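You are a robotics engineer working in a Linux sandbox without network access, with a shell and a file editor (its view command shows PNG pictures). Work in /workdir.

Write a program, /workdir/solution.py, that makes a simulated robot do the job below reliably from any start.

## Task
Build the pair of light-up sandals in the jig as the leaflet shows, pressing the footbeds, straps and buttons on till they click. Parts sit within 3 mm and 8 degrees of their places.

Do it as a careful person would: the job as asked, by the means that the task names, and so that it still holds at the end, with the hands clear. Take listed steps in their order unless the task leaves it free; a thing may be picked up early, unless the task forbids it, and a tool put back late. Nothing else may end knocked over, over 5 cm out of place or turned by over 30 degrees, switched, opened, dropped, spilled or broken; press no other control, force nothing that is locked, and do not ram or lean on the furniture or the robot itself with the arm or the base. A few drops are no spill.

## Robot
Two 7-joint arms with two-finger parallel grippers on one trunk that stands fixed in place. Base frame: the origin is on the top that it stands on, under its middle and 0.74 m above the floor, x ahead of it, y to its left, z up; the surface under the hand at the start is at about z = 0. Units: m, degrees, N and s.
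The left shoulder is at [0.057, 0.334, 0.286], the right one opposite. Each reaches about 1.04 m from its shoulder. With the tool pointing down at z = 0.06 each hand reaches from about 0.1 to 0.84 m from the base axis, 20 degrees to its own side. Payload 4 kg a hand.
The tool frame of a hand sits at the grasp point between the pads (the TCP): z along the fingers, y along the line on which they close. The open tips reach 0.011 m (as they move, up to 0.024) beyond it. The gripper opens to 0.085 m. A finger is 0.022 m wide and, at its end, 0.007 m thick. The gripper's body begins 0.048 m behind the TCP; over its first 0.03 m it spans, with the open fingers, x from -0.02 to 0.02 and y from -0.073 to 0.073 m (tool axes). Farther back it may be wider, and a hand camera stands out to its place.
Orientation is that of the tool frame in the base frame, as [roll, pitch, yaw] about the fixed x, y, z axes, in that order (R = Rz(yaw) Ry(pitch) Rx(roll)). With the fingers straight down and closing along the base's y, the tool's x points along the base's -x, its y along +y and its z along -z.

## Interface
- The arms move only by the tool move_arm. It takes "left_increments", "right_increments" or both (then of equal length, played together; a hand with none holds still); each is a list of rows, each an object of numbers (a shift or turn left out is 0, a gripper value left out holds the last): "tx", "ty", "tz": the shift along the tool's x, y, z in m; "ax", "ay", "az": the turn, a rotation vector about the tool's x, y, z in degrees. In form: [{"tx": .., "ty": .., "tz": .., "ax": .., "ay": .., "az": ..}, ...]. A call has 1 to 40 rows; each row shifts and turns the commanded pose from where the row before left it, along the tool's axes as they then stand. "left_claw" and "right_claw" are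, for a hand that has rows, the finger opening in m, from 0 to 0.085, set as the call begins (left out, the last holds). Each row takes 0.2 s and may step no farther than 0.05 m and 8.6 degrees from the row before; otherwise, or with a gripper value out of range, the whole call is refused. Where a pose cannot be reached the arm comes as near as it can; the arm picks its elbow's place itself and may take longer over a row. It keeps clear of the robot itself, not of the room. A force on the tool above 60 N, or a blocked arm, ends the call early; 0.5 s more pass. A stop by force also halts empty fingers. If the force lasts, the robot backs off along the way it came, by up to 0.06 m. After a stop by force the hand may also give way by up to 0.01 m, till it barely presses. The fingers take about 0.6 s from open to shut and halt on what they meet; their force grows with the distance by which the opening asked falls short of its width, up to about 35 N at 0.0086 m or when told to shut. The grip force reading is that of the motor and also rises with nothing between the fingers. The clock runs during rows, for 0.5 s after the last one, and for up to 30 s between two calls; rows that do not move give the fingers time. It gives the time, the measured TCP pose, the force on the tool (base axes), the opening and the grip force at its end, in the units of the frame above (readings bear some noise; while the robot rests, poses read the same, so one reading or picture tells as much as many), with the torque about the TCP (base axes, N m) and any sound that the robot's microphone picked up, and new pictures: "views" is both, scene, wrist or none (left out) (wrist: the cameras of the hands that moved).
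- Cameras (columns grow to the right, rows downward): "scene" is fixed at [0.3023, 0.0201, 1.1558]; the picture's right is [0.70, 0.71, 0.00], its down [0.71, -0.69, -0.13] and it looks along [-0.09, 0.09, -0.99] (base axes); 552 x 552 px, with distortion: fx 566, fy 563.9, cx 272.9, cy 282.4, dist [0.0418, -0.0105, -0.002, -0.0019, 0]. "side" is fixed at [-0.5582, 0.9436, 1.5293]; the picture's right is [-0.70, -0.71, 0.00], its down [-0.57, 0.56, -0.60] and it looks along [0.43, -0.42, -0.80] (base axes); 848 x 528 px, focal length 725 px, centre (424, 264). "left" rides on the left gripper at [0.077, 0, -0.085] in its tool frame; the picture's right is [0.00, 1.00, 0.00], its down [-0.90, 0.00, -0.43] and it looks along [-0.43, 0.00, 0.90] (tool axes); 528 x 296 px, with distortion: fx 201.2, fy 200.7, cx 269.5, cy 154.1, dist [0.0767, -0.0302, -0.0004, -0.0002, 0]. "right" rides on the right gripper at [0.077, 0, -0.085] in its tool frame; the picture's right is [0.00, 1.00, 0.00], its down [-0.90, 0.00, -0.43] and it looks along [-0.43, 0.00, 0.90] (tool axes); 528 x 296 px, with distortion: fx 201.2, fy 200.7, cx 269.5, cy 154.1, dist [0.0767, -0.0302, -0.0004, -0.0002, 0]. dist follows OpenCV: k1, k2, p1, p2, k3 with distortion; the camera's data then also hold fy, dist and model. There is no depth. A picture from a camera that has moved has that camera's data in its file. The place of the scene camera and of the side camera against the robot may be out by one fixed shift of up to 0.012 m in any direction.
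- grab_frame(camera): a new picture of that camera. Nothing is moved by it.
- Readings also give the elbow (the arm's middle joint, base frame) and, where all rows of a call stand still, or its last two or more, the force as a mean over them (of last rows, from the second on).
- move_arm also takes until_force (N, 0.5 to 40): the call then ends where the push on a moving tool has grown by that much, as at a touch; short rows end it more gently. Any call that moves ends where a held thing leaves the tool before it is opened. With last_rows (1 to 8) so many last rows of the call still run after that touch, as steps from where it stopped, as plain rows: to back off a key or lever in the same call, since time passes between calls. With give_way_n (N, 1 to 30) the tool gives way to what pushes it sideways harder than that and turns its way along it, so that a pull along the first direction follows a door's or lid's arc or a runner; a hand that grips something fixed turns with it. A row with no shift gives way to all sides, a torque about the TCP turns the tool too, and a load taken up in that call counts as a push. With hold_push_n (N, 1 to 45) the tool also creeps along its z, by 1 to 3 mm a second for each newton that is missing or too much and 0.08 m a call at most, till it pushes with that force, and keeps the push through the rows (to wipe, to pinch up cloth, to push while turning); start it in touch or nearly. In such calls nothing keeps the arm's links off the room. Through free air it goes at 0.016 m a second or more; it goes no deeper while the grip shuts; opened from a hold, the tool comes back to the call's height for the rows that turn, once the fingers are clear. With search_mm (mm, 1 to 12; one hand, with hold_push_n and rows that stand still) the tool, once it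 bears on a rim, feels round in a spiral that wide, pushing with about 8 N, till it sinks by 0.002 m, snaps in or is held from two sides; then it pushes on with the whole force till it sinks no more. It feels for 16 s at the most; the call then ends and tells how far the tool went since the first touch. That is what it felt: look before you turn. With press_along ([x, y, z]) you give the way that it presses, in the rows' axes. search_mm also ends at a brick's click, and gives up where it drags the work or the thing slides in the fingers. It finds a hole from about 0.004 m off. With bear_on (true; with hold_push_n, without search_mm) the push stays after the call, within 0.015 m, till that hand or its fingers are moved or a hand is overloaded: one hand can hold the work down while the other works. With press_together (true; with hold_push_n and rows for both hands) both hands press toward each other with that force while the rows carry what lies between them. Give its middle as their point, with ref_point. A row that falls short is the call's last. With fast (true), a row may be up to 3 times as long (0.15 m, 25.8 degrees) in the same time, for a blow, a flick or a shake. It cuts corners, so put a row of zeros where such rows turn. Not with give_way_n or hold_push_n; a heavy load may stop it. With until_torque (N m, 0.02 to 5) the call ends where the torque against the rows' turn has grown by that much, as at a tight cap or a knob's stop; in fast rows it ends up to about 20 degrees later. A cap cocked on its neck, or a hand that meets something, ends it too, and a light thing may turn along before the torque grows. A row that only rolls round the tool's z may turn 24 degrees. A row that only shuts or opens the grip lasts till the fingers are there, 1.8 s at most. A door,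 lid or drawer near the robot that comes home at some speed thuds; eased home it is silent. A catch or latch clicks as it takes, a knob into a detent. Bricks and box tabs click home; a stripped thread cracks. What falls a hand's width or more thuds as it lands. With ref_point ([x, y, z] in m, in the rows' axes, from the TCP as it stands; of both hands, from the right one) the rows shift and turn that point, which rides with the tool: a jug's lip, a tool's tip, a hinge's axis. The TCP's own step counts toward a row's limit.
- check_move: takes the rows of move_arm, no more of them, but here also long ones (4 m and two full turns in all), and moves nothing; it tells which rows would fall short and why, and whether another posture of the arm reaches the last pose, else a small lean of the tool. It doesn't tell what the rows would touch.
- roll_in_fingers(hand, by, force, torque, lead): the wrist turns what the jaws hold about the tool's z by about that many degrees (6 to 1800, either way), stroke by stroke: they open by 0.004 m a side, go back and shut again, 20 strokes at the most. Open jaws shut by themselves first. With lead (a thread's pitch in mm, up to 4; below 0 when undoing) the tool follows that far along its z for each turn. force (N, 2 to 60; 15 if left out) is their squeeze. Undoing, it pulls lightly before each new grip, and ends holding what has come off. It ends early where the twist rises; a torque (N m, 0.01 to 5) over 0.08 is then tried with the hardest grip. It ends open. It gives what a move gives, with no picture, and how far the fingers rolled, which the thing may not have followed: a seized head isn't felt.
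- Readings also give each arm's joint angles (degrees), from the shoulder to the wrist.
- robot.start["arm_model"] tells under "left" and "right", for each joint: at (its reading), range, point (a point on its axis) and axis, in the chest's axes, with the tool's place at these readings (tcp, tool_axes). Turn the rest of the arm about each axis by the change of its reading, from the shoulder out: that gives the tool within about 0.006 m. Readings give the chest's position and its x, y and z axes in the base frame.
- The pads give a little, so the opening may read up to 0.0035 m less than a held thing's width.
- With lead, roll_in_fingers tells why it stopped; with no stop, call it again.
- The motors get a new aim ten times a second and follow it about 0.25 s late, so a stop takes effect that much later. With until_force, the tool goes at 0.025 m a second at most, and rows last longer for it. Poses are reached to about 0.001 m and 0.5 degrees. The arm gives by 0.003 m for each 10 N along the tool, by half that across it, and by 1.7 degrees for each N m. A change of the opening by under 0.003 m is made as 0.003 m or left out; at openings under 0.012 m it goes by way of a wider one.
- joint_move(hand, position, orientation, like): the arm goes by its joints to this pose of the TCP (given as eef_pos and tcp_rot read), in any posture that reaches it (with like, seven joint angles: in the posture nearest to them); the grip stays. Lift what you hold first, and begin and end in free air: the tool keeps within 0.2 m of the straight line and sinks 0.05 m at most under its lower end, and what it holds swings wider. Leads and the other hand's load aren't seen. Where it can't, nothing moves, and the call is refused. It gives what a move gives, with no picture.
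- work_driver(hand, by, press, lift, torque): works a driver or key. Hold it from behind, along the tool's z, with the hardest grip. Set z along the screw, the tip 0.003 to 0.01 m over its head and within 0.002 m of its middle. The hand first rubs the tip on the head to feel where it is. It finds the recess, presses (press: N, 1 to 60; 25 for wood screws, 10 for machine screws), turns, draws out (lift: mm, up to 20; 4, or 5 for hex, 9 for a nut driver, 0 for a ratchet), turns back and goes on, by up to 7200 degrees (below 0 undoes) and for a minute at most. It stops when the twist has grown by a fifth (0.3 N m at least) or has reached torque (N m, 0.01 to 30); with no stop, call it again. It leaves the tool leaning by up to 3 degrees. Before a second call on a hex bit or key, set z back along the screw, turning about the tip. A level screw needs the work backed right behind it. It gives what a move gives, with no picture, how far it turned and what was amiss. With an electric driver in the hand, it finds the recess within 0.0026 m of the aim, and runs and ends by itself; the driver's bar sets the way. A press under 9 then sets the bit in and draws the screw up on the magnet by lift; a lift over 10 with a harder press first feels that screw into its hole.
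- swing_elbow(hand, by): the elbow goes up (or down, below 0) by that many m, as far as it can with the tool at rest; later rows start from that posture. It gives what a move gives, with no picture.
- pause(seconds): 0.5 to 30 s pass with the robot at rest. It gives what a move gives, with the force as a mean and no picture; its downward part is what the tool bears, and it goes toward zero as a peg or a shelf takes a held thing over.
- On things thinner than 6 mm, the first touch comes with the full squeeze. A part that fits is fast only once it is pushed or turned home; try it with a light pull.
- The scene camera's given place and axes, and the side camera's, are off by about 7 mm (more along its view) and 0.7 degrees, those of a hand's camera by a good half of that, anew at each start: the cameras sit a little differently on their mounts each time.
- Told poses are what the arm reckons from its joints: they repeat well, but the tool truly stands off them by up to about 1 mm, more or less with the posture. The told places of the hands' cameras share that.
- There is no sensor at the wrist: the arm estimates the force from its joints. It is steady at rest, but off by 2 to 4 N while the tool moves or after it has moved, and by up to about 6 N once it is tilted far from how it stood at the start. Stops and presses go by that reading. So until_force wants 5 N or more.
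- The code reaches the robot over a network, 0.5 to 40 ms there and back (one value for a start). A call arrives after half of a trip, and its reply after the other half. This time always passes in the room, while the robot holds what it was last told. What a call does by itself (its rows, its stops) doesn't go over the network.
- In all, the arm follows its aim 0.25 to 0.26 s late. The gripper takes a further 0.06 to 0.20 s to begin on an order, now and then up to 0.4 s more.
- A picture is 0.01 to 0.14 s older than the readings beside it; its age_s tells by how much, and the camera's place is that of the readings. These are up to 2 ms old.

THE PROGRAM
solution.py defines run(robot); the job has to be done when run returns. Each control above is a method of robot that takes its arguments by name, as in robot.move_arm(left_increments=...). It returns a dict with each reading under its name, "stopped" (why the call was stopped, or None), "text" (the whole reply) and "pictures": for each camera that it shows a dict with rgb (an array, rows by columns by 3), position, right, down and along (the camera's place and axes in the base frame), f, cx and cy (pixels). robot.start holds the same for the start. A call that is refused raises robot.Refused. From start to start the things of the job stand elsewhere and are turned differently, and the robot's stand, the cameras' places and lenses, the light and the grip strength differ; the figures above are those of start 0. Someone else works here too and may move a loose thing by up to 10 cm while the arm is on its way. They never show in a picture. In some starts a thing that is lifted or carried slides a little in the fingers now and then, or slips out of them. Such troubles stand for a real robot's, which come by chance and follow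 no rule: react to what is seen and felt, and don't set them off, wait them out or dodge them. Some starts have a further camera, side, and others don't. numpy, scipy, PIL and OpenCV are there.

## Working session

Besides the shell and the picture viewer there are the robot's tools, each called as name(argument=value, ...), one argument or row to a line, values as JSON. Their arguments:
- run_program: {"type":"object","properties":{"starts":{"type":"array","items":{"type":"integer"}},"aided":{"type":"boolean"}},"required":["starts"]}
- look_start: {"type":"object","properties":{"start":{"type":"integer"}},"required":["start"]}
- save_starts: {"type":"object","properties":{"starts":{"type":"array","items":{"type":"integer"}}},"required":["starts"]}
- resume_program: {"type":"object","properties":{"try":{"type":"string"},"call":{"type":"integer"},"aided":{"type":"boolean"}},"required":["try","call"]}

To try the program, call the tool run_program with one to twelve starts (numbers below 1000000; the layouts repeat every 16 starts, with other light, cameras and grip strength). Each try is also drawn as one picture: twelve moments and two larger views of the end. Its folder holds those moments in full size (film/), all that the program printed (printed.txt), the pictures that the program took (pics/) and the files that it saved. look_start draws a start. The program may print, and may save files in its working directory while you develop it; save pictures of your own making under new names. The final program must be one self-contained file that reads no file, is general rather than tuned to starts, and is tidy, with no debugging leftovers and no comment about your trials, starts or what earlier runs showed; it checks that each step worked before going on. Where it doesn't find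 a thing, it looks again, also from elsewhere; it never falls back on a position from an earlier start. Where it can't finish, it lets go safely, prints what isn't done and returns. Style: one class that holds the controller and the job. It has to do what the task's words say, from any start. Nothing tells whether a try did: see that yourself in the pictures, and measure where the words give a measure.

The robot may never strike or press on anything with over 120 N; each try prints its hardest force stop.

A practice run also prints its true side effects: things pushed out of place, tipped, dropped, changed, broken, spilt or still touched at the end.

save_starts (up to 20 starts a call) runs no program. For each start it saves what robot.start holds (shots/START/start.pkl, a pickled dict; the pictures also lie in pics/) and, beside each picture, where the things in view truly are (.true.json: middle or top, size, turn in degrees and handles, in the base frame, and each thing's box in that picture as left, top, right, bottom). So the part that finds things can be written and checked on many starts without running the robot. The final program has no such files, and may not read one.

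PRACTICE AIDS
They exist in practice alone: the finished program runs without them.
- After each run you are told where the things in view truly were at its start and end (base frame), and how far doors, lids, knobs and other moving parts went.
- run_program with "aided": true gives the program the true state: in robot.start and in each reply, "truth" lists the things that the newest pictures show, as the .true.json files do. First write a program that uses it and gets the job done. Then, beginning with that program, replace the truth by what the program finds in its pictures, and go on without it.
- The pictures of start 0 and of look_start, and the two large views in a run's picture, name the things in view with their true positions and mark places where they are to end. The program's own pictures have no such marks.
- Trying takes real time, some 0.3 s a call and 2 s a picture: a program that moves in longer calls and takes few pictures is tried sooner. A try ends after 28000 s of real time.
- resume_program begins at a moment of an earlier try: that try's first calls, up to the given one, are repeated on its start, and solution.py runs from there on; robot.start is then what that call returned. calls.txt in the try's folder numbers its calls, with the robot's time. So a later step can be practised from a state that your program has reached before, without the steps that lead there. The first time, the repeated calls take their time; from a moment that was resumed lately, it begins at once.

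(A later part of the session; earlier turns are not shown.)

```bash
cd /workdir; cat src/5_find.py
```

```text
    # ------------------------------------------------------------ finding the jig

    def spot_jig(self, view):
        """The jig's rough pose in this picture and its score: a dark plate with two light nests."""
        cell = 0.004
        xs, ys = np.arange(-0.1, 0.65, cell), np.arange(-0.6, 0.6, cell)
        grid = np.stack([*np.meshgrid(xs, ys), np.full((len(ys), len(xs)), JIG_TOP / 1000)], -1)
        rgb = cv2.remap(view["rgb"], self.project(view, grid).astype(np.float32), None, cv2.INTER_LINEAR)
        grey = rgb.max(2)
        seen = grey > 0
        if seen.mean() < 0.05:
            return 0.0, None
        dark = np.clip(3.6 - 5 * grey / np.median(grey[seen]), -1, 1) * seen
        best = 0.0, None
        for yaw in range(-102, -77, 3):
            def area(outline):
                corners = level(outline, 0) @ turn(Z, yaw).T / (1000 * cell) + 50
                return cv2.fillPoly(np.zeros((101, 101), np.float32), [np.int32(np.round(corners[:, :2]))], 1)

            plate, around = area(oblong(*np.multiply(JIG_HALF, 2))), area(oblong(*np.multiply(JIG_HALF, 2.3)))
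            nests = sum(area(sole_outline(side) + [x, 0]) for side, x in NEST_X.items())
            pattern = sum(weight * mask / mask.sum() for weight, mask in
                          ((0.5, plate - nests), (-0.3, nests), (-0.2, around - plate)))
            score = cv2.filter2D(dark, -1, pattern, borderType=cv2.BORDER_CONSTANT)
            row, column = np.unravel_index(score.argmax(), score.shape)
            if score.max() > best[0]:
                best = float(score.max()), frame([xs[column], ys[row], 0], yaw=yaw)
        return best

    def vantage(self, hands, target, distance, bearing, slant=0):
        """A picture of the target from a wrist camera that has a free sight of it, best at this bearing and lean."""
        paths, costs = [], []
        for yaw in range(-180, 180, 30):
            for lean in (0, 15, -25):
                tool = frame(rot=down(yaw, lean))
                sight = tool[:3, :3] @ turn(Y, -15) @ Z
                if (self.room_gap(target - np.outer(np.arange(0.03, distance, 0.02), sight)) > 0).all():
                    tool[:3, 3] = target - distance * sight - (tool @ CAMERA)[:3, 3]
                    paths.append([tool])
                    costs.append(abs(lean - slant) / 40 + abs(wrap(yaw - bearing)) / 30)
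        reached = paths and self.reach(hands, paths, np.array(costs), TRAVEL_FLOOR - 0.02)
        return self.look(reached[0]) if reached else None

    def find_jig(self, views):
        for attempt in range(5):
            score, pose = best_of([self.spot_jig(view) for view in views])
            self.jig = frame([0.22, 0, 0], yaw=-90) if pose is None else pose
            self.leaflet = self.jig @ frame(0.11 * Y)
            if score > 0.4:
                return
            view = self.vantage(["left"], np.array([0.15, 0.15 * (-1) ** attempt, 0]), 0.5, 45 * attempt)
            views = [self.look("scene")] + [view] * (view is not None)
        raise RuntimeError("the jig isn't to be seen")

    def learn_mount(self, hand, views):
        """How the hand's camera really sits and where the jig is, from the fingers and the jig in these views."""
        def fingers(mount):
            return [(view, view["tool"] @ mount, *view["hiders"][0], []) for view in views]

        def everything(mount, jig):
            return fingers(mount) + [(view, view["tool"] @ mount, self.jig_model, jig, view["hiders"]) for view in views]

        results = []
        for shift in 0.005 * np.vstack([np.zeros(3), np.eye(3), -np.eye(3), 2 * Z, -2 * Z]):
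            guess = self.mount[hand] @ frame(shift)
            delta, quality = self.adjust(lambda d: fingers(guess @ nudge(d)), np.repeat([0.008, 0.002], 3), (12, 6, 3, 2))
            results.append((quality, guess @ nudge(delta)))
        mount, results = best_of(results)[1], []
        sigma = np.array([0.003] * 3 + [0.015] * 3 + [0.01, 0.01, 0.002, 1e-6, 1e-6, 0.1])
        for view in views:
            jig = self.spot_jig(dict(view, camera=view["tool"] @ mount))[1]
            jig = self.jig if jig is None else jig
            delta, quality = self.adjust(lambda d: everything(mount @ nudge(d[:6]), jig @ nudge(d[6:])), sigma,
                                         (8, 8, 5, 3, 2))
            results.append((quality, mount @ nudge(delta[:6]), jig @ nudge(delta[6:])))
        return best_of(results)

    def spot_leaflet(self, views):
        """The score and pose of the leaflet's stand by its print in these views; the origin is under its front edge."""
        sheet, shades, results = leaflet_print(), [], []
        for view in views:
            free = ~self.silhouette(view, view["hiders"], 15) if view["hiders"] else np.ones(view["rgb"].shape[:2])
            shades.append(np.float32(np.dstack([np.log(cv2.blur(view["rgb"].mean(2), (3, 3)) + 10) * free, free])))
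        plane = 0.005 * np.stack([*np.meshgrid(np.arange(-58, 68), np.arange(60)), np.zeros((60, 126))], -1)
        for ahead, yaw in itertools.product(np.arange(0.11, 0.3, 0.004), range(-14, 15, 2)):
            pose, ink, count = self.jig @ frame([0, ahead, 0], yaw=yaw), 0, 0.1
            points = carry(pose @ frame(rot=turn(X, LEAFLET_TILT)), plane)
            for view, shade in zip(views, shades):
                flat = cv2.remap(shade, np.float32(self.project(view, points)), None, cv2.INTER_LINEAR)
                around = cv2.blur(flat, (19, 17))
                ink += (around[..., 0] / (around[..., 1] + 1e-4) * flat[..., 1] - flat[..., 0]).clip(-0.4, 0.4)
                count += flat[..., 1]
            scores = cv2.matchTemplate(ink / np.sqrt(count), sheet, cv2.TM_CCOEFF_NORMED)[0]
            results.append((scores.max(), pose @ frame((0.005 * scores.argmax() - 0.08) * X)))
        return best_of(results)

    def find_leaflet(self, views):
        """Place the leaflet by these views, or else by new ones; gives the views that it took."""
        for bearing in (0, 90, -90, 0):
            score, pose = self.spot_leaflet(views)
            if score > 0.33:
                self.leaflet = pose
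                return views
            view = self.vantage(SIDES, carry(self.jig, np.array([0.02, 0.15, 0.29])), 0.2, bearing)
            views = views + [view] * (view is not None)
        raise RuntimeError("the leaflet isn't to be seen")

    def calibrate(self, hand):
        """Learn how the hand's camera sits from pictures of the jig, and give those pictures."""
        views = []
        for bearings in ((0, 100, -100), (50, -50, 180)):
            views += filter(None, [self.vantage([hand], self.jig[:3, 3], 0.25, bearing) for bearing in bearings])
            quality, mount, jig = self.learn_mount(hand, views) if views else (0, None, None)
            if quality > (0.75 if len(views) < 4 else 0.5):
                self.mount[hand], self.jig = mount, jig
                return [dict(view, camera=view["tool"] @ mount) for view in views]
        raise RuntimeError(f"the {hand} hand's camera doesn't make out the jig")

    # ------------------------------------------------------------ finding the parts

    @staticmethod
    def coloured(view, family):
        """Where the picture has the colours of this family, and the tint of each spot."""
        low, high, least, _ = FAMILIES[family]
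        hue, saturation, value = np.moveaxis(cv2.cvtColor(view["rgb"], cv2.COLOR_RGB2HSV), 2, 0)
        saturation = saturation * value / (value + 15)
        tint = np.dstack([np.cos(np.radians(hue)), np.sin(np.radians(hue)), 0 * hue])
        tint *= np.clip((saturation - 0.1) / 0.4, 0, 1)[..., None]
        return ((hue - low) % 360 < (high - low) % 360) & (saturation > least), tint

    @staticmethod
    def darkness(view, covered):
        """From 0 to 1: how much darker than the ground around it each grey spot is."""
        grey = view["rgb"].max(2)
        plain = (np.ptp(view["rgb"], axis=2) < 0.15 * grey + 8) & ~covered
        bench = np.float32(plain & (grey > 0.6 * np.median(np.append(grey[~covered], 0))))
        around = cv2.blur(grey * bench, (61, 61)) / (cv2.blur(bench, (61, 61)) + 1e-3)
        return np.clip(0.5 + 4 * (0.62 - grey / (around + 1)), 0, 1) * plain

    def patches(self, view, mask, covered):
        """The mask's patches that lie whole on the bench; those close together count as one."""
        _, ids, _, middles = cv2.connectedComponentsWithStats(cv2.dilate(np.uint8(mask), np.ones((5, 5))))
        ids, edge = ids * mask, np.pad(covered[1:-1, 1:-1], 1, constant_values=True)
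        eye, groups, areas = view["camera"][:3, 3], [], np.bincount(ids.ravel())
        for i in sorted(range(1, len(areas)), key=lambda i: -areas[i]):
            place = self.on_level(view, middles[i], 0.01)
            across, ahead, _ = carry(inv(self.jig), place)
            if areas[i] > 3 and abs(across) < 0.65 and -0.38 < ahead < 0.35 and length(place - eye) < 0.55:
                near = [members for first, members in groups if length(first - place) < 0.016]
                near[0].append(i) if near else groups.append((place, [i]))
        for place, members in groups:
            patch = np.isin(ids, members)
            if not (patch & edge).any() and self.room_gap(np.linspace(place, eye, 20)).min() > -0.015:
                yield patch

    @staticmethod
    def cut_out(view, tint, patch, weight=1.0):
        """A window around the patch, with the tints in it and how much each of its spots counts."""
        left, top, width, height = cv2.boundingRect(np.uint8(patch))
        pad = max(width, height) // 3 + 4
        window = (left - pad, top - pad, width + 2 * pad, height + 2 * pad)
        image = np.dstack([tint * cv2.dilate(np.uint8(patch), np.ones((3, 3)))[..., None], np.ones(patch.shape) * weight])
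        image = cv2.blur(cv2.warpAffine(np.float32(image), np.c_[np.eye(2), -np.array(window[:2])], window[2:]), (2, 2))
        return dict(view=view, window=window, seen=image[..., :3], weight=image[..., 3:])

    def lay_over(self, cut, model, pose, centred=False):
        """How well the model's colours cover those in the cut-out; if centred, it is first shifted onto them."""
        view, window, seen = cut["view"], cut["window"], cut["seen"]
        labels = self.draw(view, [(model, pose)], window, int(np.clip(200 // max(window[2:]), 1, 4)))
        drawn = cv2.blur(cv2.resize(TINTS[labels], window[2:], interpolation=cv2.INTER_AREA), (3, 3))
        if length(drawn * cut["weight"]).sum() < 1:
            return 0.0, pose
        if centred:
            ours, theirs = (middle_of(length(image)) + window[:2] for image in (drawn * cut["weight"], seen))
            drawn = cv2.warpAffine(drawn, np.c_[np.eye(2), theirs - ours], window[2:])
            z = carry(pose, model["dots"].mean(0))[2]
            pose = frame(np.subtract(*self.on_level(view, np.array([theirs, ours]), z))) @ pose
        drawn *= cut["weight"]
        return 1 - 1.5 * length(drawn - seen).sum() / (length(drawn) + length(seen)).sum(), pose

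    def recognise(self, view, kinds, tint, patch):
        """(score, kind, pose) for each of these kinds that may be what makes the patch."""
        cut, extent = self.cut_out(view, tint, patch), cv2.boundingRect(np.uint8(patch))[2:]
        for kind in kinds:
            model, turns, guesses = kind["model"], kind["period"] > 30, []
            place = self.on_level(view, middle_of(np.float32(patch)), model["dots"][:, 2].mean()) * [1, 1, 0]
            for yaw in range(0, kind["period"], 12) if turns else [0]:
                pose = frame(place, yaw=yaw) @ frame(-model["dots"].mean(0) * [1, 1, 0])
                size = np.ptp(self.project(view, carry(pose, model["dots"][::3])), axis=0)
                if (abs(size - extent) < 0.3 * size.max() + 3).all():
                    guesses.append(self.lay_over(cut, model, pose, centred=True))
            for overlap, pose in sorted(guesses, key=lambda guess: -guess[0])[:2]:
                if overlap > 0.15:
                    pose, quality = self.fit(view, model, pose, (5, 5, 0, 0, 0, 15 * turns), (4, 3, 2))
                    yield (2 * self.lay_over(cut, model, pose)[0] + quality) / 3, kind, pose

    def recognise_outsole(self, view, kinds, patch):
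        """(score, kind, pose) for each outsole whose round pocket may be this patch."""
        place = self.on_level(view, middle_of(np.float32(patch)), 0.01) * [1, 1, 0]
        scale = view["focal"][0] / length(place - view["camera"][:3, 3])
        if not 0.012 < math.sqrt(patch.sum()) / scale < 0.045:
            return
        spots = np.array([(x, y, BED_FLOOR) for y in (-20, -11, -2, -50, -62) for x in (-18, 0, 18)]) / 1000
        guesses = []
        for yaw in range(0, 360, 4):
            pose = frame(place, yaw=yaw) @ frame([0, -0.0415, 0])
            at = np.float32(self.project(view, carry(pose, spots))).reshape(-1, 3, 2)
            grey = cv2.remap(view["rgb"], at, None, cv2.INTER_LINEAR).min(2)
            guesses.append(((grey[:, ::2].min(1) - grey[:, 1]).mean() / (grey.mean() + 20), pose))
        contrast, pose = best_of(guesses)
        for kind in kinds if contrast > 0.3 else []:
            fitted, quality = self.fit(view, kind["model"], pose, (5, 5, 0, 0, 0, 8), (6, 4, 3, 2))
            yield quality, kind, fitted

    def silhouette(self, view, things, grow):
        return cv2.dilate(np.uint8(self.draw(view, things) > 0), np.ones((grow, grow))) > 0

    def open_bench(self, view):
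        """Where the picture looks onto the bench, rather than the leaflet, a column or the room."""
        spots = np.stack(np.meshgrid(*(np.arange(1.5, size, 4) for size in view["rgb"].shape[1::-1])), -1)
        places = self.on_level(view, spots, 0.008)
        across, ahead, _ = np.moveaxis(carry(inv(self.jig), places), -1, 0)
        clear = (self.room_gap(places) > -0.008) & (across > -0.6) & (ahead > -0.35)
        return cv2.resize(np.float32(clear), view["rgb"].shape[1::-1]) > 0.5

    def detect(self, view):
        """The loose parts that this picture shows."""
        covered, parts = self.silhouette(view, view["hiders"], 7), []
        known = covered | self.silhouette(view, [(self.jig_model["plate"], self.jig), *self.bodies(self.built())], 3)
        for family, (*_, enough) in FAMILIES.items():
            kinds = [kind for kind in self.kinds.values() if kind["family"] == family]
            mask, tint = self.coloured(view, family)
            mask &= covered | ~known
            if family == "dark":
                things = self.bodies([part for part in parts + self.loose if part["kind"]["family"] != family])
                dark = self.darkness(view, known | self.silhouette(view, things + view["hiders"], 3))
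                mask, tint = dark > 0.5, dark[..., None] * Z
            for patch in self.patches(view, mask, covered):
                results = list(self.recognise_outsole(view, kinds, patch) if family == "brown"
                               else self.recognise(view, kinds, tint, patch))
                if results and best_of(results)[0] > enough:
                    score, kind, pose = best_of(results)
                    worth = score - length((pose - view["camera"])[:3, 3]) - 0.5 * (family == "dark")
                    parts.append(dict(kind=kind, pose=pose, worth=worth))
        return parts

    # ------------------------------------------------------------ keeping stock

    @staticmethod
    def bodies(parts):
        return [(part["kind"]["model"], part["pose"]) for part in parts]

    def built(self):
        return [part for sandal in self.sandals.values() for part in sandal.values()]

    @staticmethod
    def overlap(a, b):
        """Whether the middle of one part lies on the other."""
        dots = [np.float32(carry(part["pose"], part["kind"]["model"]["dots"][::4])[:, :2]) for part in (a, b)]
        return length((a["pose"] - b["pose"])[:2, 3]) < 0.12 and any(
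            cv2.pointPolygonTest(cv2.convexHull(p), q.mean(0).tolist(), True) > -0.008 for p, q in (dots, dots[::-1]))

    def take_stock(self, view):
        """Merge what this picture shows into the list of loose parts, and mark that piece of bench as seen.

        While a part is known to have fallen, nothing new is taken at first sight: it may lie any way up."""
        for part in self.detect(view):
            olds = [old for old in self.loose if self.overlap(old, part)]
            if all(part["worth"] > old["worth"] - 0.1 for old in olds) and (olds or not self.fallen):
                self.loose = [old for old in self.loose if not self.overlap(old, part)] + [part]
        cells, eye = carry(self.jig, self.cells), view["camera"][:3, 3]
        free = ~self.silhouette(view, view["hiders"] + self.bodies(self.built()), 25)
        odd = np.max([self.likeness(view["rgb"], paint) for paint in PAINTS if paint != "brown"], axis=0) > 0.7
        odd &= free & self.open_bench(view) & ~self.silhouette(view, view["hiders"] + self.bodies(self.loose), 7)
        odd = self.sample(view, cv2.dilate(cv2.erode(np.uint8(odd), np.ones((3, 3))), np.ones((21, 21))), cells)
        free = self.sample(view, np.pad(free[15:-15, 15:-15], 15), cells)
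        near = np.clip((0.5 - length(cells - eye)) / 0.2, 0, 1)
        near *= self.room_gap(np.linspace(cells + 0.01 * Z, eye, 12)).min(0) > 0
        self.unseen = np.maximum(self.unseen * (1 - 0.9 * free * near), 3 * odd * near * self.interest)

    def forget(self, part):
        self.loose = [other for other in self.loose if other is not part]

    def lose(self, place, fallen=False):
        """The part being worked on is somewhere around this place."""
        self.last_place = place * [1, 1, 0]
        self.fallen |= fallen
        around = np.exp(-(length(carry(self.jig, self.cells) - self.last_place) / 0.15) ** 2)
        self.unseen, self.interest = self.unseen + 2 * around, np.maximum(self.interest, around)

    def search(self):
        """Look at the piece of bench that is least known, the nearer to the last place the better; gives the view."""
        cells = carry(self.jig, self.cells)
        self.unseen *= self.room_gap(cells) > 0
        near = np.exp(-(length(cells[:, None] - cells) / 0.09) ** 2)
        best = (near @ self.unseen * (self.unseen > 0) * np.exp(-length(cells - self.last_place) / 0.5)).argmax()
        self.unseen *= 1 - 0.5 * near[best]
        self.interest *= 1 - 0.7 * near[best]
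        view = self.vantage(SIDES, cells[best], 0.29, self.random.uniform(-180, 180))
        if view is not None:
            self.take_stock(view)
        return view

    def stock(self, kind):
        """The likeliest loose parts of this kind, as many as are still needed, and whether that is all of them."""
        count = sum(name == kind["name"] for _, name in self.todo())
        parts = sorted((part for part in self.loose if part["kind"] is kind), key=lambda part: -part["worth"])
        return parts[:count], len(parts) >= count

    def survey(self):
        """Look over the bench till all the parts have been seen."""
        self.last_place = self.jig[:3, 3]
        for _ in range(24):
            if self.unseen.max() < 1.5 and all(self.stock(kind)[1] for kind in self.kinds.values()):
                break
            view = self.search()
            self.last_place = self.last_place if view is None else view["camera"][:3, 3] * [1, 1, 0]

    def find(self, kind):
        """The loose part of this kind that is nearest to the last place; None if there is none."""
        studied = []
        for _ in range(30):
            if self.stock(kind)[1] and not self.fallen:
                break
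            view = self.search()
            if view is not None and (self.fallen or not self.stock(kind)[1]):
                clues = [clue for clue in self.clues(view, kind) if sum(length(clue - old) < 0.03 for old in studied) < 2]
                if clues:
                    studied.append(clues[0])
                    self.study(kind, clues[0])
        self.fallen = False
        return min(self.stock(kind)[0], key=lambda part: length(part["pose"][:3, 3] - self.last_place), default=None)

    # ------------------------------------------------------------ finding a part that lies any way up

    def traces(self, view, kind):
        """The tints in the picture that a stray part of this kind would explain, and how much each spot counts."""
        parts = self.loose + self.built()
        alike = [(part["kind"]["colours"], part["pose"]) for part in parts if part["kind"]["family"] == kind["family"]]
        clear = self.open_bench(view) & ~self.silhouette(view, view["hiders"] + alike, 7)
        behind = self.silhouette(view, view["hiders"] + self.bodies(parts), 3)
        mask, tint = self.coloured(view, kind["family"])
        if kind["family"] == "dark":
            plate = np.uint8(self.silhouette(view, [(self.jig_model["plate"], self.jig)], 1) & ~behind)
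            grounds = [clear & (cv2.erode(ground, np.ones((5, 5))) > 0) for ground in (plate, 1 - plate)]
            dark, clear = sum(self.darkness(view, ~ground) for ground in grounds), grounds[0] | grounds[1]
            mask, tint = cv2.morphologyEx(np.uint8(dark > 0.5), cv2.MORPH_OPEN, np.ones((4, 4))) > 0, dark[..., None] * Z
        mask &= clear
        return tint * mask[..., None], np.where(behind & ~mask, 0.4, 1) * clear

    def clues(self, view, kind):
        """Places at which this picture shows traces of a stray part of this kind, the likeliest first."""
        strength, eye, found = length(self.traces(view, kind)[0]), view["camera"][:3, 3], []
        if kind["paints"]:
            strength *= np.max([self.likeness(view["rgb"], paint) for paint in kind["paints"]], axis=0)
        count, ids = cv2.connectedComponents(cv2.dilate(np.uint8(strength > 0.3), np.ones((7, 7))))
        for i in range(1, count):
            place = self.on_level(view, middle_of(np.float32(strength * (ids == i))), 0.012)
            area = strength[ids == i].sum() * (length(place - eye) / view["focal"][0]) ** 2
            if area > 3e-5 and length(place - eye) < 0.45:
                found.append((min(area, 3e-4) * math.exp(-length(place - self.last_place) / 0.15), place))
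        return [place for _, place in sorted(found, key=lambda clue: -clue[0])]

    def guess_poses(self, kind, cuts, centre):
        """Poses at which the part's colours cover those in the cut-outs: the best for each of several ways up."""
        def overlap(pose, centred=False):
            return np.mean([self.lay_over(cut, kind["colours"], pose @ origin, centred)[0] for cut in cuts])

        origin, guesses = frame(-kind["colours"]["dots"].mean(0)), []
        for up in itertools.product((0, 1, -1), repeat=3):
            if any(up) and math.degrees(math.atan2(up[1], up[0])) % 360 < kind["period"]:
                rot = Rotation.align_vectors([Z], [up])[0].as_matrix()
                poses = [frame(centre, turn(Z, yaw) @ rot) for yaw in range(0, 360, 20)]
                guesses.append(best_of([(overlap(pose, True) + 0.03 * (up == (0, 0, 1)), pose) for pose in poses]))
        for _, pose in sorted(guesses, key=lambda guess: -guess[0])[:6]:
            score = overlap(pose)
            for size in (2, 2, 1, 1, 1, 0.5, 0.5):
                for step in np.diag(np.repeat([0.002, 0.1], 3)) * size:
                    for moved in (pose @ nudge(step), pose @ nudge(-step)):
                        score, pose = best_of([(score, pose), (overlap(moved), moved)])
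            yield pose @ origin

    def cut_around(self, kind, views, place):
        """The middle of the traces that these pictures show near this place, and cut-outs of those traces."""
        size, traces, cuts = length(kind["model"]["dots"] - kind["middle"]).max(), [], []
        grid, votes = place * [1, 1, 0] + 0.003 * np.mgrid[-16:17, -16:17, 1:24].reshape(3, -1).T, 0
        for view in views:
            traces.append((*self.traces(view, kind), view["focal"][0] / length(place - view["camera"][:3, 3])))
            votes += np.sqrt(self.sample(view, cv2.GaussianBlur(length(traces[-1][0]), None, traces[-1][2] * size / 2), grid))
        for view, (tint, weight, scale) in zip(views, traces):
            around = np.stack(np.meshgrid(*map(np.arange, weight.shape[::-1])), -1) - self.project(view, grid[votes.argmax()])
            patch = (length(tint) > 0) & (length(around) < scale * (1.5 * size + 0.005))
            if length(tint)[patch].sum() > 20:
                cuts.append(self.cut_out(view, tint, patch, weight))
        return grid[votes.argmax()], cuts

    def locate(self, kind, views, place):
        """The score and the pose of a stray part of this kind, from pictures of it from several sides."""
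        (centre, cuts), pivot, results = self.cut_around(kind, views, place), frame(kind["middle"]), [(0.0, None)]
        others = self.bodies([part for part in self.loose + self.built() if length(part["pose"][:3, 3] - centre) < 0.15])
        for guess in self.guess_poses(kind, cuts, centre) if len(cuts) > 1 else []:
            def scene(delta):
                return [(cut["view"], cut["view"]["camera"], kind["model"], guess @ pivot @ nudge(delta) @ inv(pivot),
                         others + cut["view"]["hiders"]) for cut in cuts]

            delta, quality = self.adjust(scene, np.repeat([0.003, 0.1], 3), (6, 4, 3, 2))
            pose = scene(delta)[0][3]
            overlap = np.mean([self.lay_over(cut, kind["colours"], pose)[0] for cut in cuts])
            if "reversible" in kind and pose[2, 2] < 0:
                pose = pose @ pivot @ frame(rot=turn(Y, 180)) @ inv(pivot)
            results.append(((2 * overlap + quality) / 3 + 0.01 * pose[2, 2], pose))
        return best_of(results)

    def study(self, kind, place):
        """Look at this place from three sides, and take a part of this kind into stock however it lies there."""
        bearing, distance = self.random.uniform(0, 120), 0.18 + 0.4 * np.ptp(kind["model"]["dots"])
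        views = [view for k in range(3) if (view := self.vantage(SIDES, place, distance, bearing + 120 * k, -25))]
        for view in views:
            self.take_stock(view)
        score, pose = self.locate(kind, views, place) if len(views) > 1 else (0.0, None)
        if score > 0.42:
            pose = raised(pose, -carry(pose, kind["model"]["dots"])[:, 2].min(initial=0))
            centre = middle(kind, pose)
            if pose[2, 2] > 0.98 and centre[2] < kind["middle"][2] + 0.004:
                pose = frame(centre * [1, 1, 0], yaw=heading(pose)) @ frame(-kind["middle"] * [1, 1, 0])
            self.loose.append(dict(kind=kind, pose=pose, worth=1.0 if on_bench(pose) else 2.0))
            self.last_place, self.fallen = centre * [1, 1, 0], False
```

```bash
cd /workdir; cat src/6_pick.py
```

```text
    # ------------------------------------------------------------ planning a grip

    def obstacles(self, parts, around):
        """Points on the jig and on these parts within the gripper's span of a place."""
        dots = np.vstack([carry(pose, model["dots"]) for model, pose in [(self.jig_model, self.jig), *self.bodies(parts)]])
        return dots[length((dots - around)[:, :2]) < np.minimum(0.11 + 2 * dots[:, 2], 0.2)]

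    @staticmethod
    def finger_room(tool, width, dots):
        """Least distance of these points from the gripper as it straddles something of this width."""
        half, tip = width / 2 + MARGIN, tip_reach(width)
        x, y, z = carry(inv(tool), dots).T
        boxes = [(0, 0.011, half + 0.008, tip), (0, 0.009, half + 0.019, tip - 0.014), (0, 0.02, half + 0.032, tip - 0.036),
                 (0, 0.04, 0.073, -0.048), (0.078, 0.023, 0.025, -0.072), (-0.04, 0.028, 0.03, -0.097)]
        return math.sqrt(min(((abs(x - middle) - deep).clip(0) ** 2 + (abs(y) - wide).clip(0) ** 2
                              + (z - end).clip(0) ** 2).min(initial=0.01) for middle, deep, wide, end in boxes))

    def fitting_holds(self, kind, pose, dots, yaws=None):
        """(cost, tool pose, width) for the ways to take an upright part so that it can be fitted."""
        point, width, along_x = kind["grip"]
        for yaw in yaws or range(0, 360, min(kind["period"], 180)):
            options = []
            for offset in (0, 0.004, -0.004):
                tool = pose @ frame(point, down(yaw + 90 * along_x)) @ frame([offset, 0, -tip_reach(width)])
                room = self.finger_room(tool, width, dots)
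                if room > 0.001:
                    options.append((150 * abs(offset) + 2 * math.exp(-room / 0.004), tool, width))
            if options:
                yield min(options, key=lambda option: option[0])

    def fetching_holds(self, kind, pose, dots):
        """Likewise for the ways to take a part, however it lies, so that it can be set down more nearly upright."""
        own = carry(pose, kind["model"]["dots"])
        for (point, width, along_x), yaw, lean in itertools.product(
                kind["handles"], range(0, 360, min(kind["period"], 180)), (0, 14, -14, 26, -26, 38, 47, *LEANS)):
            axis, tip = pose[:3, :3] @ turn(Z, yaw + 90 * along_x) @ Y, tip_reach(width)
            slope, options = math.degrees(math.asin(np.clip(axis[2], -1, 1))), []
            rot = down(math.degrees(math.atan2(-axis[0], axis[1]))) @ turn(X, -slope) @ turn(Y, lean)
            wanted = upright_lean(rot.T @ pose[:3, :3])
            cost = abs(lean) / 36 + abs(slope) / 20 + abs(wanted - np.clip(wanted, *LEANS)) / 12
            for offset, depth in itertools.product((0, 0.004, -0.004, 0.008, -0.008), (0.007, 0.002, -0.001)):
                tool = frame(carry(pose, point), rot) @ frame([offset, 0, depth - tip])
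                tool = raised(tool, max(own[:, 2].min() + 0.002 - tip_height(tool, width), 0))
                x, _, z = carry(inv(tool) @ pose, point)
                inset = min(0.0095 - abs(x), tip - z)
                if abs(slope) < 35 and inset > -0.0015:
                    options.append((cost + 100 * abs(x) + math.exp(-inset / 0.002), tool))
            for cost, tool in sorted(options, key=lambda option: option[0]):
                _, y, z = carry(inv(tool), own).T
                near = np.vstack([dots, own[(abs(y) > width / 2 + 0.002) & (z < tip - 0.014) | (z < -0.045)]])
                room = self.finger_room(tool, width, near)
                if room > 0.001 and self.finger_room(raised(tool, 0.02), width, near) > 0.001:
                    yield cost + 2 * math.exp(-room / 0.004), tool, width
                    break

    def seat(self, side, kind):
        """Where a part belongs."""
        sandal = self.sandals[side]
        if "stud" in kind:
            strap = sandal[kind["stud"]]
            return strap["pose"] @ frame((kind["seat"] - strap["kind"]["seat"]) * Z)
        if sandal:
            return sandal[side + " outsole"]["pose"] @ frame(kind["seat"])
        return self.jig @ frame(np.array([NEST_X[side], 0, NEST_FLOOR]) / 1000)

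    def ways_in(self, side, kind, grip):
        """Paths of the tool down to the part's seat, for a part that lies so in the hand, and how crowded they are."""
        seat, support = self.seat(side, kind), self.sandals[side].get(kind.get("stud"))
        dots = self.obstacles([part for part in self.built() if part is not support], seat[:3, 3])
        tools = [twin @ inv(grip) for twin in twins(kind, seat)]
        lowest = 0 if kind["force"] else kind["inside"]
        rooms = [self.finger_room(raised(tool, lowest), kind["grip"][1], dots) for tool in tools]
        return [[raised(tool, LIFT - seat[2, 3]), tool] for tool in tools], 2 * np.exp(-np.array(rooms) / 0.004)

    def onward_costs(self, side, kind, grips):
        """For each hand and each of these grips, the cost of taking the part to its seat."""
        paths, crowding = (np.concatenate(column) for column in zip(*(self.ways_in(side, kind, grip) for grip in grips)))
        return np.array([(self.rank(hand, paths, kind["grip"][1])[0] + crowding).reshape(len(grips), -1).min(1)
                         for hand in SIDES])

    def approach(self, side, part):
        """Bring a hand above the part, if possible in a grip in which it can fit it: (hand, grip, width, final)."""
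        kind, pose = part["kind"], part["pose"]
        dots = self.obstacles([other for other in self.loose + self.built() if other is not part], pose[:3, 3])
        for final in (True, False) if side and on_bench(pose) else [False]:
            holds = [hold for hold in (self.fitting_holds if final else self.fetching_holds)(kind, pose, dots)
                     if all(length(twist(inv(hold[1]) @ tool) * np.repeat([20, 1], 3)) > 0.3 for tool in self.shunned)]
            if holds:
                costs, tools, widths = zip(*holds)
                grips = [inv(tool) @ pose for tool in tools]
                costs = np.array(costs) + (self.onward_costs(side, kind, grips) if final else 0)
                reached = self.reach(SIDES, [[raised(tool, LIFT), tool] for tool in tools], costs,
                                     openings=np.array(widths) + 2 * MARGIN)
                if reached:
                    return reached[0], grips[reached[1]], widths[reached[1]], final
        self.shunned, self.hindrance = [], self.neighbour(part)
        if self.hindrance is None:
            self.forget(part)
            self.lose(pose[:3, 3], fallen=not on_bench(pose))
        raise RuntimeError("no hand can get at it")

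    def neighbour(self, part):
        """One of the loose parts that stand closest and highest around this one, or None."""
        options = [(0.0, None)]
        for other in self.loose:
            dots = carry(other["pose"], other["kind"]["model"]["dots"]) - middle(part["kind"], part["pose"])
            if other is not part:
                options.append(((0.045 + 2 * dots[:, 2] - length(dots[:, :2])).max() * self.random.uniform(0.3, 1), other))
        return best_of(options)[1]

    # ------------------------------------------------------------ picking up and putting down

    def look_again(self, hand, part):
        """The part as a new picture shows it, or None."""
        view, kind = self.look(hand), part["kind"]
        self.forget(part)
        self.take_stock(view)
        for other in self.loose:
            if other["kind"] is kind and length((other["pose"] - part["pose"])[:3, 3]) < 0.02:
                return other
        pose, quality = self.fit(view, kind["model"], part["pose"], (3, 3, 0, 0, 0, 5 * (kind["period"] > 30)))
        if quality < 0.6 or any(self.overlap(other, part) for other in self.loose):
            return None
        self.loose.append(dict(part, pose=pose))
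        return self.loose[-1]

    def hover(self, side, part):
        """Hold open fingers above the part, seen anew if it can be: (part, hand, grip, width, final)."""
        for _ in range(4):
            hand, grip, width, final = self.approach(side, part)
            self.straddle = width + 2 * MARGIN
            self.move(hand, claw=self.straddle, rest=2)
            seen = self.look_again(hand, part) if on_bench(part["pose"]) else part
            if seen is None and any(self.overlap(other, part) for other in self.loose):
                break
            part = seen or part
            part["pose"] = min(twins(part["kind"], part["pose"]),
                               key=lambda pose: length(twist(inv(self.aim[hand] @ grip) @ pose)[3:]))
            tool = part["pose"] @ inv(grip)
            miss = twist(inv(self.aim[hand]) @ raised(tool, LIFT))
            dots = self.obstacles([other for other in self.loose + self.built() if other is not part], tool[:3, 3])
            if length(miss[:3]) < 0.008 and length(miss[3:]) < 0.2 and self.finger_room(tool, width, dots) > 0.0005:
                return part, hand, grip, width, final
        self.lose(part["pose"][:3, 3])
        raise RuntimeError("it isn't where it was")

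    def look_closely(self, hand, part):
        """The part with its pose as it is seen from just above; raises if it isn't there."""
        kind, pose, sure = part["kind"], part["pose"], any(part is other for other in self.loose)
        pose, quality = self.fit(self.look(hand), kind["model"], pose, (2, 2, 0, 0, 0, 6 * (kind["period"] > 30)),
                                 (5, 3, 2) if sure else (8, 5, 3, 2))
        if quality < (0.4 if sure else 0.55):
            self.rise(hand)
            pose, part = part["pose"], sure and self.look_again(hand, part)
            if not part or length((part["pose"] - pose)[:3, 3]) > 0.002:
                self.lose(pose[:3, 3])
                raise RuntimeError("it isn't where it was")
        part["pose"] = pose
        return part

    def pick(self, side, part):
        """Take the part up; tells whether the grip is one in which it can be fitted."""
        self.last_place = part["pose"][:3, 3]
        part, hand, grip, width, final = self.hover(side, part)
        kind, tool = part["kind"], part["pose"] @ inv(grip)
        self.shunned.append(tool)
        above = carry(part["pose"], kind["model"]["dots"])[:, 2].max() - tip_height(tool, width) + 0.016
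        touched = self.move(hand, raised(tool, above), rest=1, until_force=7)
        if not touched and on_bench(part["pose"]):
            part = self.look_closely(hand, part)
            tool = part["pose"] @ inv(grip)
            self.move(hand, raised(tool, above))
        self.forget(part)
        if touched or self.move(hand, tool, step=0.004, until_force=7) or not self.grasp(hand, kind, grip, width, tool):
            self.lose(part["pose"][:3, 3], fallen=True)
            raise RuntimeError("the fingers didn't get hold of it")
        self.move(hand, raised(self.aim[hand], 0.01), step=0.004)
        self.rise(hand)
        if final:
            self.see_load(self.look(hand))
        return final

    def grasp(self, hand, kind, grip, width, tool):
        """Close the fingers, which are meant to be at this tool pose; tells whether they hold the part."""
        for _ in range(4):
            before = self.opening(hand)
            self.move(hand, claw=width - SQUEEZE, rest=3)
            if abs(self.opening(hand) - before) < 0.0003:
                break
        if self.is_empty(hand, width) or self.opening(hand) > width + 0.005:
            return False
        grip = nudge(twist(inv(self.tool(hand)) @ tool) * [1, 0, 1, 0, 1, 0]) @ grip
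        self.held = dict(hand=hand, kind=kind, grip=grip, width=width, gap=self.opening(hand))
        self.feel_load()
        return True

    def is_empty(self, hand, width):
        return self.reading[hand + "_finger_force"] < 1.5 or self.opening(hand) < max(width - SQUEEZE, 0) + 0.0005

    def feel_load(self):
        """Follow the held part as it squashes or springs back between the fingers; raises if it is gone."""
        held, hand = self.held, self.held["hand"]
        force, gap = self.reading[hand + "_finger_force"], self.opening(hand)
        if self.is_empty(hand, held["width"]):
            self.held = None
            self.lose(self.tool(hand)[:3, 3], fallen=True)
            raise RuntimeError("it slipped out of the fingers")
        grip = raised(held["grip"], tip_reach(gap) - tip_reach(held["gap"]))
        share = min((gap + force / PAD_STIFFNESS) / held["width"], 1)
        held.update(grip=grip, gap=gap, model=squashed(held["kind"]["model"], grip, share))

    def see_load(self, view):
        """Update how the part lies in the hand from this picture; gives how far it has shifted."""
        held, tool = self.held, view["tool"]
        dots, before = held["model"]["dots"], tool @ held["grip"]
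        spread = ((0.7, 0.5, 0.1, 0.2, 0.4, 1) if held["kind"]["period"] == 360 else
                  (0.7, 0.03, 0.05, 0.03, 0.2, 0.4 if np.ptp(dots) > 0.045 else 0.03))
        pose, quality = self.fit(view, held["model"], before, spread, (4, 3, 2), tool @ frame(tip_reach(held["gap"]) * Z))
        if quality < 0.3:
            return 0.0
        held["grip"], view["hiders"][1] = inv(tool) @ pose, (held["model"], pose)
        return length(carry(pose, dots) - carry(before, dots)).max()

    def let_go(self, hand):
        self.held = None
        self.move(hand, claw=max(self.straddle, self.opening(hand)), rest=2)
        self.rise(hand)

    def rise(self, hand):
        """Go straight up, slowly at first, to the height for travelling."""
        centres, radii = self.balls(hand, self.joints(hand)[None], self.opening(hand))
        missing = LIFT - (centres[0, :, 2] - radii).min()
        if missing > 0.006:
            heights = np.r_[0.004, 0.009, 0.015, np.arange(0.03, missing, 0.02), missing, missing].clip(0, missing)
            self.play(hand, [raised(self.aim[hand], height) for height in heights])

    def get_clear(self):
        """Free the working hand from whatever it was doing; it keeps what it holds properly."""
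        if self.active and not self.held and self.reading[self.active + "_finger_force"] > 1:
            self.let_go(self.active)
        elif self.active:
            self.rise(self.active)

    def free_poses(self, kind, rest):
        """Poses on the bench in which a part that rests so would lie clear of everything, with their costs."""
        tree = cKDTree(np.vstack([carry(pose, model["dots"])[:, :2] for model, pose in
                                  [(self.jig_model, self.jig), *self.bodies(self.loose + self.built())]]))
        dots = carry(rest, kind["model"]["dots"][::len(kind["model"]["dots"]) // 60 + 1])
        for cell, unseen in zip(self.cells, self.unseen):
            place = carry(self.jig, cell) * [1, 1, 0]
            if abs(cell[1]) < 0.25 and abs(cell[0]) < 0.55 and abs(cell[:2]).max() > 0.12:
                spans = [length((place - arm["shoulder"])[:2]) for arm in self.arms.values()]
                for yaw in range(0, 360, 45):
                    points = carry(frame(place, yaw=yaw), dots)
                    room = min(tree.query(points[:, :2])[0].min(), self.room_gap(points).min())
                    if room > 0.015:
                        awkward = sum(max(0.3 - span, span - 0.62, 0) for span in spans)
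                        yield 10 * awkward + unseen + 2 * math.exp(-room / 0.02), frame(place, yaw=yaw) @ rest

    def set_aside(self, side):
        """Put the held part down on a free spot, as nearly upright as the hand can lean.

        If it is upright and meant for a side, the spot is one from which a hand can take it to its seat."""
        hand, kind, grip, width = (self.held[key] for key in ("hand", "kind", "grip", "width"))
        wanted = upright_lean(grip)
        for attempt in range(8):
            lean = np.clip(wanted, *np.multiply(LEANS, 1 - attempt // 2 * 0.2))
            rest = frame(rot=down(0, lean)) @ grip
            upright, dots = abs(lean - wanted) < 10, carry(rest, kind["model"]["dots"])
            rest = frame([*-dots.mean(0)[:2], -dots[:, 2].min()]) @ rest
            above = max(-tip_height(rest @ inv(grip), width), 0)
            spots = sorted(self.free_poses(kind, rest), key=lambda spot: spot[0] + self.random.uniform(0, 0.5 + attempt))
            paths, costs, regrips = [], [], []
            for cost, pose in spots[:120]:
                tool, dots = raised(pose @ inv(grip), above), self.obstacles(self.loose + self.built(), pose[:3, 3])
                flat = frame(pose[:3, 3] * [1, 1, 0], yaw=heading(pose))
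                holds = list(self.fitting_holds(kind, flat, dots, (0, 180)))
                if len(holds) == 2 and self.finger_room(tool, width, dots) > 0.006:
                    paths.append([raised(tool, LIFT), tool])
                    costs.append(cost + holds[0][0])
                    regrips += [[raised(hold[1], LIFT), hold[1]] for hold in holds]
                    next_grips = [inv(hold[1]) @ flat for hold in holds]
            if paths and side and upright:
                again = np.array([self.rank(other, regrips, OPEN)[0].reshape(-1, 2) for other in SIDES])
                costs = costs + (again + self.onward_costs(side, kind, next_grips)[:, None]).min((0, 2)).clip(0, 20)
            reached = paths and self.reach([hand], paths, np.array(costs))
            if reached and self.put_down(paths[reached[1]][1], upright):
                return
        raise RuntimeError("there is no free spot for it")

    def put_down(self, tool, upright):
        """Lower the held part to the bench and let go of it, unless a new picture shows something in the way."""
        hand, kind, width, pose = self.held["hand"], self.held["kind"], self.held["width"], tool @ self.held["grip"]
        self.take_stock(self.look(hand))
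        dots = self.obstacles(self.loose, tool[:3, 3])
        gap = cKDTree(carry(pose, kind["model"]["dots"])[:, :2]).query(dots[:, :2])[0].min(initial=1)
        if gap < 0.008 or self.finger_room(tool, width, dots) < 0.003:
            return False
        self.move(hand, raised(tool, 0.025))
        self.move(hand, raised(tool, -0.006), step=0.003, until_force=5)
        self.last_place = pose[:3, 3] * [1, 1, 0]
        if upright and abs(self.tool(hand) - tool)[2, 3] < 0.004:
            self.loose.append(dict(kind=kind, pose=frame(self.last_place, yaw=heading(pose)), worth=1.0))
        else:
            self.lose(self.last_place, fallen=True)
        self.let_go(hand)
        return True
```

```bash
cd /workdir; cat src/7_place.py src/9_end.py; cat collect.py
```

```text
    # ------------------------------------------------------------ fitting a part

    def see_support(self, view, side, kind):
        """Update the poses of the jig and all in it from what the part goes into or onto, or from its neighbour."""
        side = side if self.sandals[side] else self.other(side)
        sandal = self.sandals[side]
        support = sandal.get(kind.get("stud", side + " outsole"))
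        model, before = (support["kind"]["model"], support["pose"]) if support else (self.jig_model, self.jig)
        if support and kind["family"] != "brown" and "stud" not in kind:
            model = outsole_shape(side, min(len(sandal) - bool(self.held), 3))
        pose, quality = self.fit(view, model, before, (1.5, 1.5, 0.1, 0.03, 0.03, 1), (4, 3, 2),
                                 others=self.bodies([part for part in self.built() if part is not support]))
        if quality < 0.3:
            raise RuntimeError("its seat isn't where it should be")
        self.jig = pose @ inv(before) @ self.jig
        for part in self.built():
            part["pose"] = pose @ inv(before) @ part["pose"]

    def align(self, side, hand, kind, near):
        """Look at the part and its seat; gives the pose of the tool at which the part would sit in it.

        Near its pocket an inlay's edges can't be told from the pocket's."""
        view = self.look(hand)
        if (kind["force"] or not near) and self.see_load(view) > 0.0025:
            raise RuntimeError("it has slid in the fingers")
        self.see_support(view, side, kind)
        return min((seat @ inv(self.held["grip"]) for seat in twins(kind, self.seat(side, kind))),
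                   key=lambda tool: length(twist(inv(self.aim[hand]) @ tool)[3:]))

    def enter(self, hand, kind, home):
        """Lower the part over its seat, at one spot after the other, till it goes past the rim."""
        for x, y in [(0, 0), *circle(0.0009, 6)[[0, 3, 1, 4, 2, 5]], *circle(0.0018, 12)]:
            spot = home @ frame([x, y, 0])
            self.move(hand, raised(spot, kind["entry"] + 0.0034))
            if self.sink(hand, raised(spot, kind["inside"])):
                return
            self.move(hand, raised(self.aim[hand], 0.004))
        raise RuntimeError("it doesn't go into its seat")

    def push(self, hand, force):
        """Push straight down till a click is heard or the force is reached, then ease off."""
        for _ in range(round(force / STIFFNESS / 0.002) + 3):
            if self.clicked or self.lag(hand) * STIFFNESS > force:
                break
            self.move(hand, raised(self.aim[hand], -0.002))
        self.move(hand, raised(self.aim[hand], max(self.lag(hand) - 0.0005, 0)), step=0.004)

    def press_from_above(self, hand, kind, seat, force):
        """Press on the part with the finger tips; gives how far it then stands above its seat."""
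        y, top, opening = kind["top"]
        tool = frame(carry(seat, np.array([0, y, top + tip_reach(opening)])), self.aim[hand][:3, :3])
        self.move(hand, raised(tool, 0.035), claw=opening, rest=3)
        self.move(hand, raised(tool, -0.001), step=0.004, until_force=7)
        self.push(hand, force)
        height = (self.tool(hand) - tool)[2, 3]
        self.rise(hand)
        return height

    def confirm(self, side, hand, kind):
        """Count the part as fitted if it clicks or lies flush and, if it is an outsole, is seen in its nest."""
        seat = self.seat(side, kind)
        if not kind["clicks"]:
            fitted = self.press_from_above(hand, kind, seat, 7) < 0.0012
        else:
            if not self.clicked:
                self.press_from_above(hand, kind, seat, 38)
            fitted = self.clicked
        if fitted and not self.sandals[side]:
            view = self.look(hand)
            view["hiders"].append((kind["model"], seat))
            self.see_support(view, side, kind)
            seat, quality = self.fit(view, kind["model"], self.seat(side, kind), (1.5, 1.5, 0.1, 0.03, 0.03, 3),
                                     others=self.bodies(self.built()))
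            fitted = quality > 0.5 and length((seat - self.seat(side, kind))[:3, 3]) < 0.002
        if fitted:
            self.sandals[side][kind["name"]] = dict(kind=kind, pose=seat)
        return fitted

    def place(self, side):
        """Bring the held part into its seat and push it home."""
        hand, kind = self.held["hand"], self.held["kind"]
        if not self.reach([hand], *self.ways_in(side, kind, self.held["grip"])):
            raise RuntimeError("the hand can't get to its seat")
        home = self.align(side, hand, kind, near=False)
        self.move(hand, raised(home, kind["entry"] + 0.008), rest=4)
        home = self.align(side, hand, kind, near=True)
        self.clicked = False
        self.enter(hand, kind, home)
        if kind["force"]:
            self.push(hand, kind["force"])
        self.let_go(hand)
        if not self.confirm(side, hand, kind):
            self.lose(home[:3, 3], fallen=True)
            raise RuntimeError("it doesn't sit in its seat")

    def settle(self, part):
        """If the part is an inlay that has fallen into an empty pocket, press it in; tells whether it sits there now."""
        kind = part["kind"]
        for side, name in self.todo():
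            if name == kind["name"] and not kind["force"] and length(
                    middle(kind, part["pose"]) - middle(kind, self.seat(side, kind))) < 0.008:
                grip = inv(frame((kind["top"][1] + tip_reach(0)) * Z, down(90)))
                reached, self.clicked = self.reach(SIDES, *self.ways_in(side, kind, grip)), False
                if reached and self.confirm(side, reached[0], kind):
                    self.forget(part)
                    return True
        return False

    # ------------------------------------------------------------ the job

    def install(self, side, kind):
        """Bring a part of this kind to its seat, beginning again from wherever it lies after a mishap."""
        self.last_place, self.shunned = carry(self.jig, X * (-0.4 if side == "left" else 0.4)), []
        for _ in range(20):
            try:
                self.get_clear()
                if self.held:
                    self.set_aside(side if self.held["kind"] is kind else None)
                hindrance, self.hindrance = self.hindrance, None
                if hindrance:
                    self.pick(None, hindrance)
                    continue
                part = self.find(kind)
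                if part is None:
                    break
                if not self.settle(part) and self.pick(side, part):
                    self.place(side)
                if kind["name"] in self.sandals[side]:
                    return
            except self.troubles as trouble:
                self.note(f"{kind['name']} for the {side} sandal: {trouble}")
        raise RuntimeError(f"the {kind['name']} for the {side} sandal couldn't be fitted")

    def todo(self):
        return [(side, step.format(side)) for step in STEPS for side in SIDES
                if step.format(side) not in self.sandals[side]]

    def prepare(self):
        """Find the jig and the leaflet, learn how both hands' cameras sit, and find the parts."""
        views = [self.as_view(name, picture) for name, picture in self.robot.start["pictures"].items()]
        self.find_jig(views)
        views = self.find_leaflet([view for view in views if view["name"] in SIDES])
        self.park("right")
        close_ups = self.calibrate("left") + self.calibrate("right")
        self.find_leaflet([dict(view, camera=view["tool"] @ self.mount[view["name"]]) for view in views])
        for view in close_ups:
            self.take_stock(view)
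        self.survey()

    def finish(self):
        """Put down what is still in the hand, if need be right where it is, and take the hands clear."""
        for attempt in range(4):
            try:
                self.get_clear()
                if self.held and attempt < 2:
                    self.set_aside(None)
                elif self.held:
                    self.move(self.active, raised(self.aim[self.active], -0.3), step=0.008, until_force=6)
                    self.let_go(self.active)
                return self.active and self.park(self.active)
            except self.troubles as trouble:
                self.note(trouble)

    def build(self):
        try:
            self.prepare()
            while self.todo():
                side, name = self.todo()[0]
                self.install(side, self.kinds[name])
        except self.troubles as trouble:
            self.note(trouble)
        self.finish()
        left = [f"{name} of the {side} sandal" for side, name in self.todo()]
        self.note("not done: " + ", ".join(left) if left else "both sandals are built")

def run(robot):
    Cobbler(robot).build()
"""Survey, then drop some parts and take pictures of them."""
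import pickle, numpy as np, dev
from main import *
class Collect(Cobbler):
    def build(s):
        s.prepare()
        s.w('surveyed',len(s.loose))
        pack=lambda p:dict(p,kind=p['kind']['name'])
        def snap():
            st={k:getattr(s,k) for k in dev.STATE}; st.update(loose=[pack(p) for p in s.loose],sandals={a:{n:pack(p) for n,p in d.items()} for a,d in s.sandals.items()})
            pickle.dump(st,open(f'state_{s.robot.n}.pkl','wb'))
        snap()
        print('survey: call',s.robot.n,'t %.0f'%s.reading['time'],'loose',len(s.loose),'missing',[n for n,k in s.kinds.items() if not s.stock(k)[1]])
        rng=np.random.default_rng(int(abs(s.jig[0,3]*1e7)))
        names=list(rng.permutation(list(s.kinds)))[:5]; drops=[]
        for name in names:
            kind=s.kinds[name]
            try:
                s.get_clear(); s.shunned=[]; s.fallen=False
                if not s.stock(kind)[0]: continue
                s.pick('left',s.stock(kind)[0][0]); hand=s.held['hand']
                spots=sorted(s.free_poses(kind,np.eye(4)),key=lambda x:x[0]+rng.uniform(0,1))[:10]
                places=[p[:3,3] for _,p in spots]
                if rng.uniform()<0.3 and 'sole' not in name: places=[carry(s.jig,np.r_[rng.uniform(-0.1,0.1,2),0]) for _ in range(10)]
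                lean=rng.choice([0,60,100,125],p=[0.15,0.2,0.3,0.35])
                paths=[[frame(p+[0,0,0.11+0.06*(lean>90)],down(y,lean))] for p in places for y in range(0,360,45)]
                costs,starts=s.rank(hand,paths,s.opening(hand),0.03)
                ok=s.reach([hand],[[frame(p[0][:3,3]+[0,0,0.03],down(heading(p[0])+180,min(lean,50)))] for p in paths],np.where(np.isfinite(costs),costs,99))
                if not ok: s.set_aside(None); continue
                i=ok[1]; place=paths[i][0][:3,3]
                if np.isfinite(costs[i]) and lean>50:
                    high=raised(paths[i][0],0.08); s.move(hand,raised(s.aim[hand],0.08)); s.move(hand,high); s.move(hand,paths[i][0])
                back=frame(place+[0,0,0.12],down(heading(paths[i][0])+180,min(lean,40))) if lean<90 else frame(place+[0,0,0.15],paths[i][0][:3,:3]@turn(Y,40-lean))
                s.held=None; s.move(hand,claw=OPEN,rest=4); s.move(hand,raised(s.aim[hand],0.08)); s.move(hand,back)
                s.vantage(SIDES,place*[1,1,0],0.29,0); first=s.robot.n
                target=place*[1,1,0]; b=rng.uniform(0,360)
                calls=[first]
                for k in range(3):
                    if s.vantage(SIDES,target,0.21,b+120*k,-25) is not None: calls.append(s.robot.n)
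                snap(); drops.append(dict(name=name,place=place,calls=calls,state=s.robot.n,lean=lean)); pickle.dump(drops,open('drops.pkl','wb'))
            except RuntimeError as e: s.note(name,e)
        print('drops',len(drops))
```

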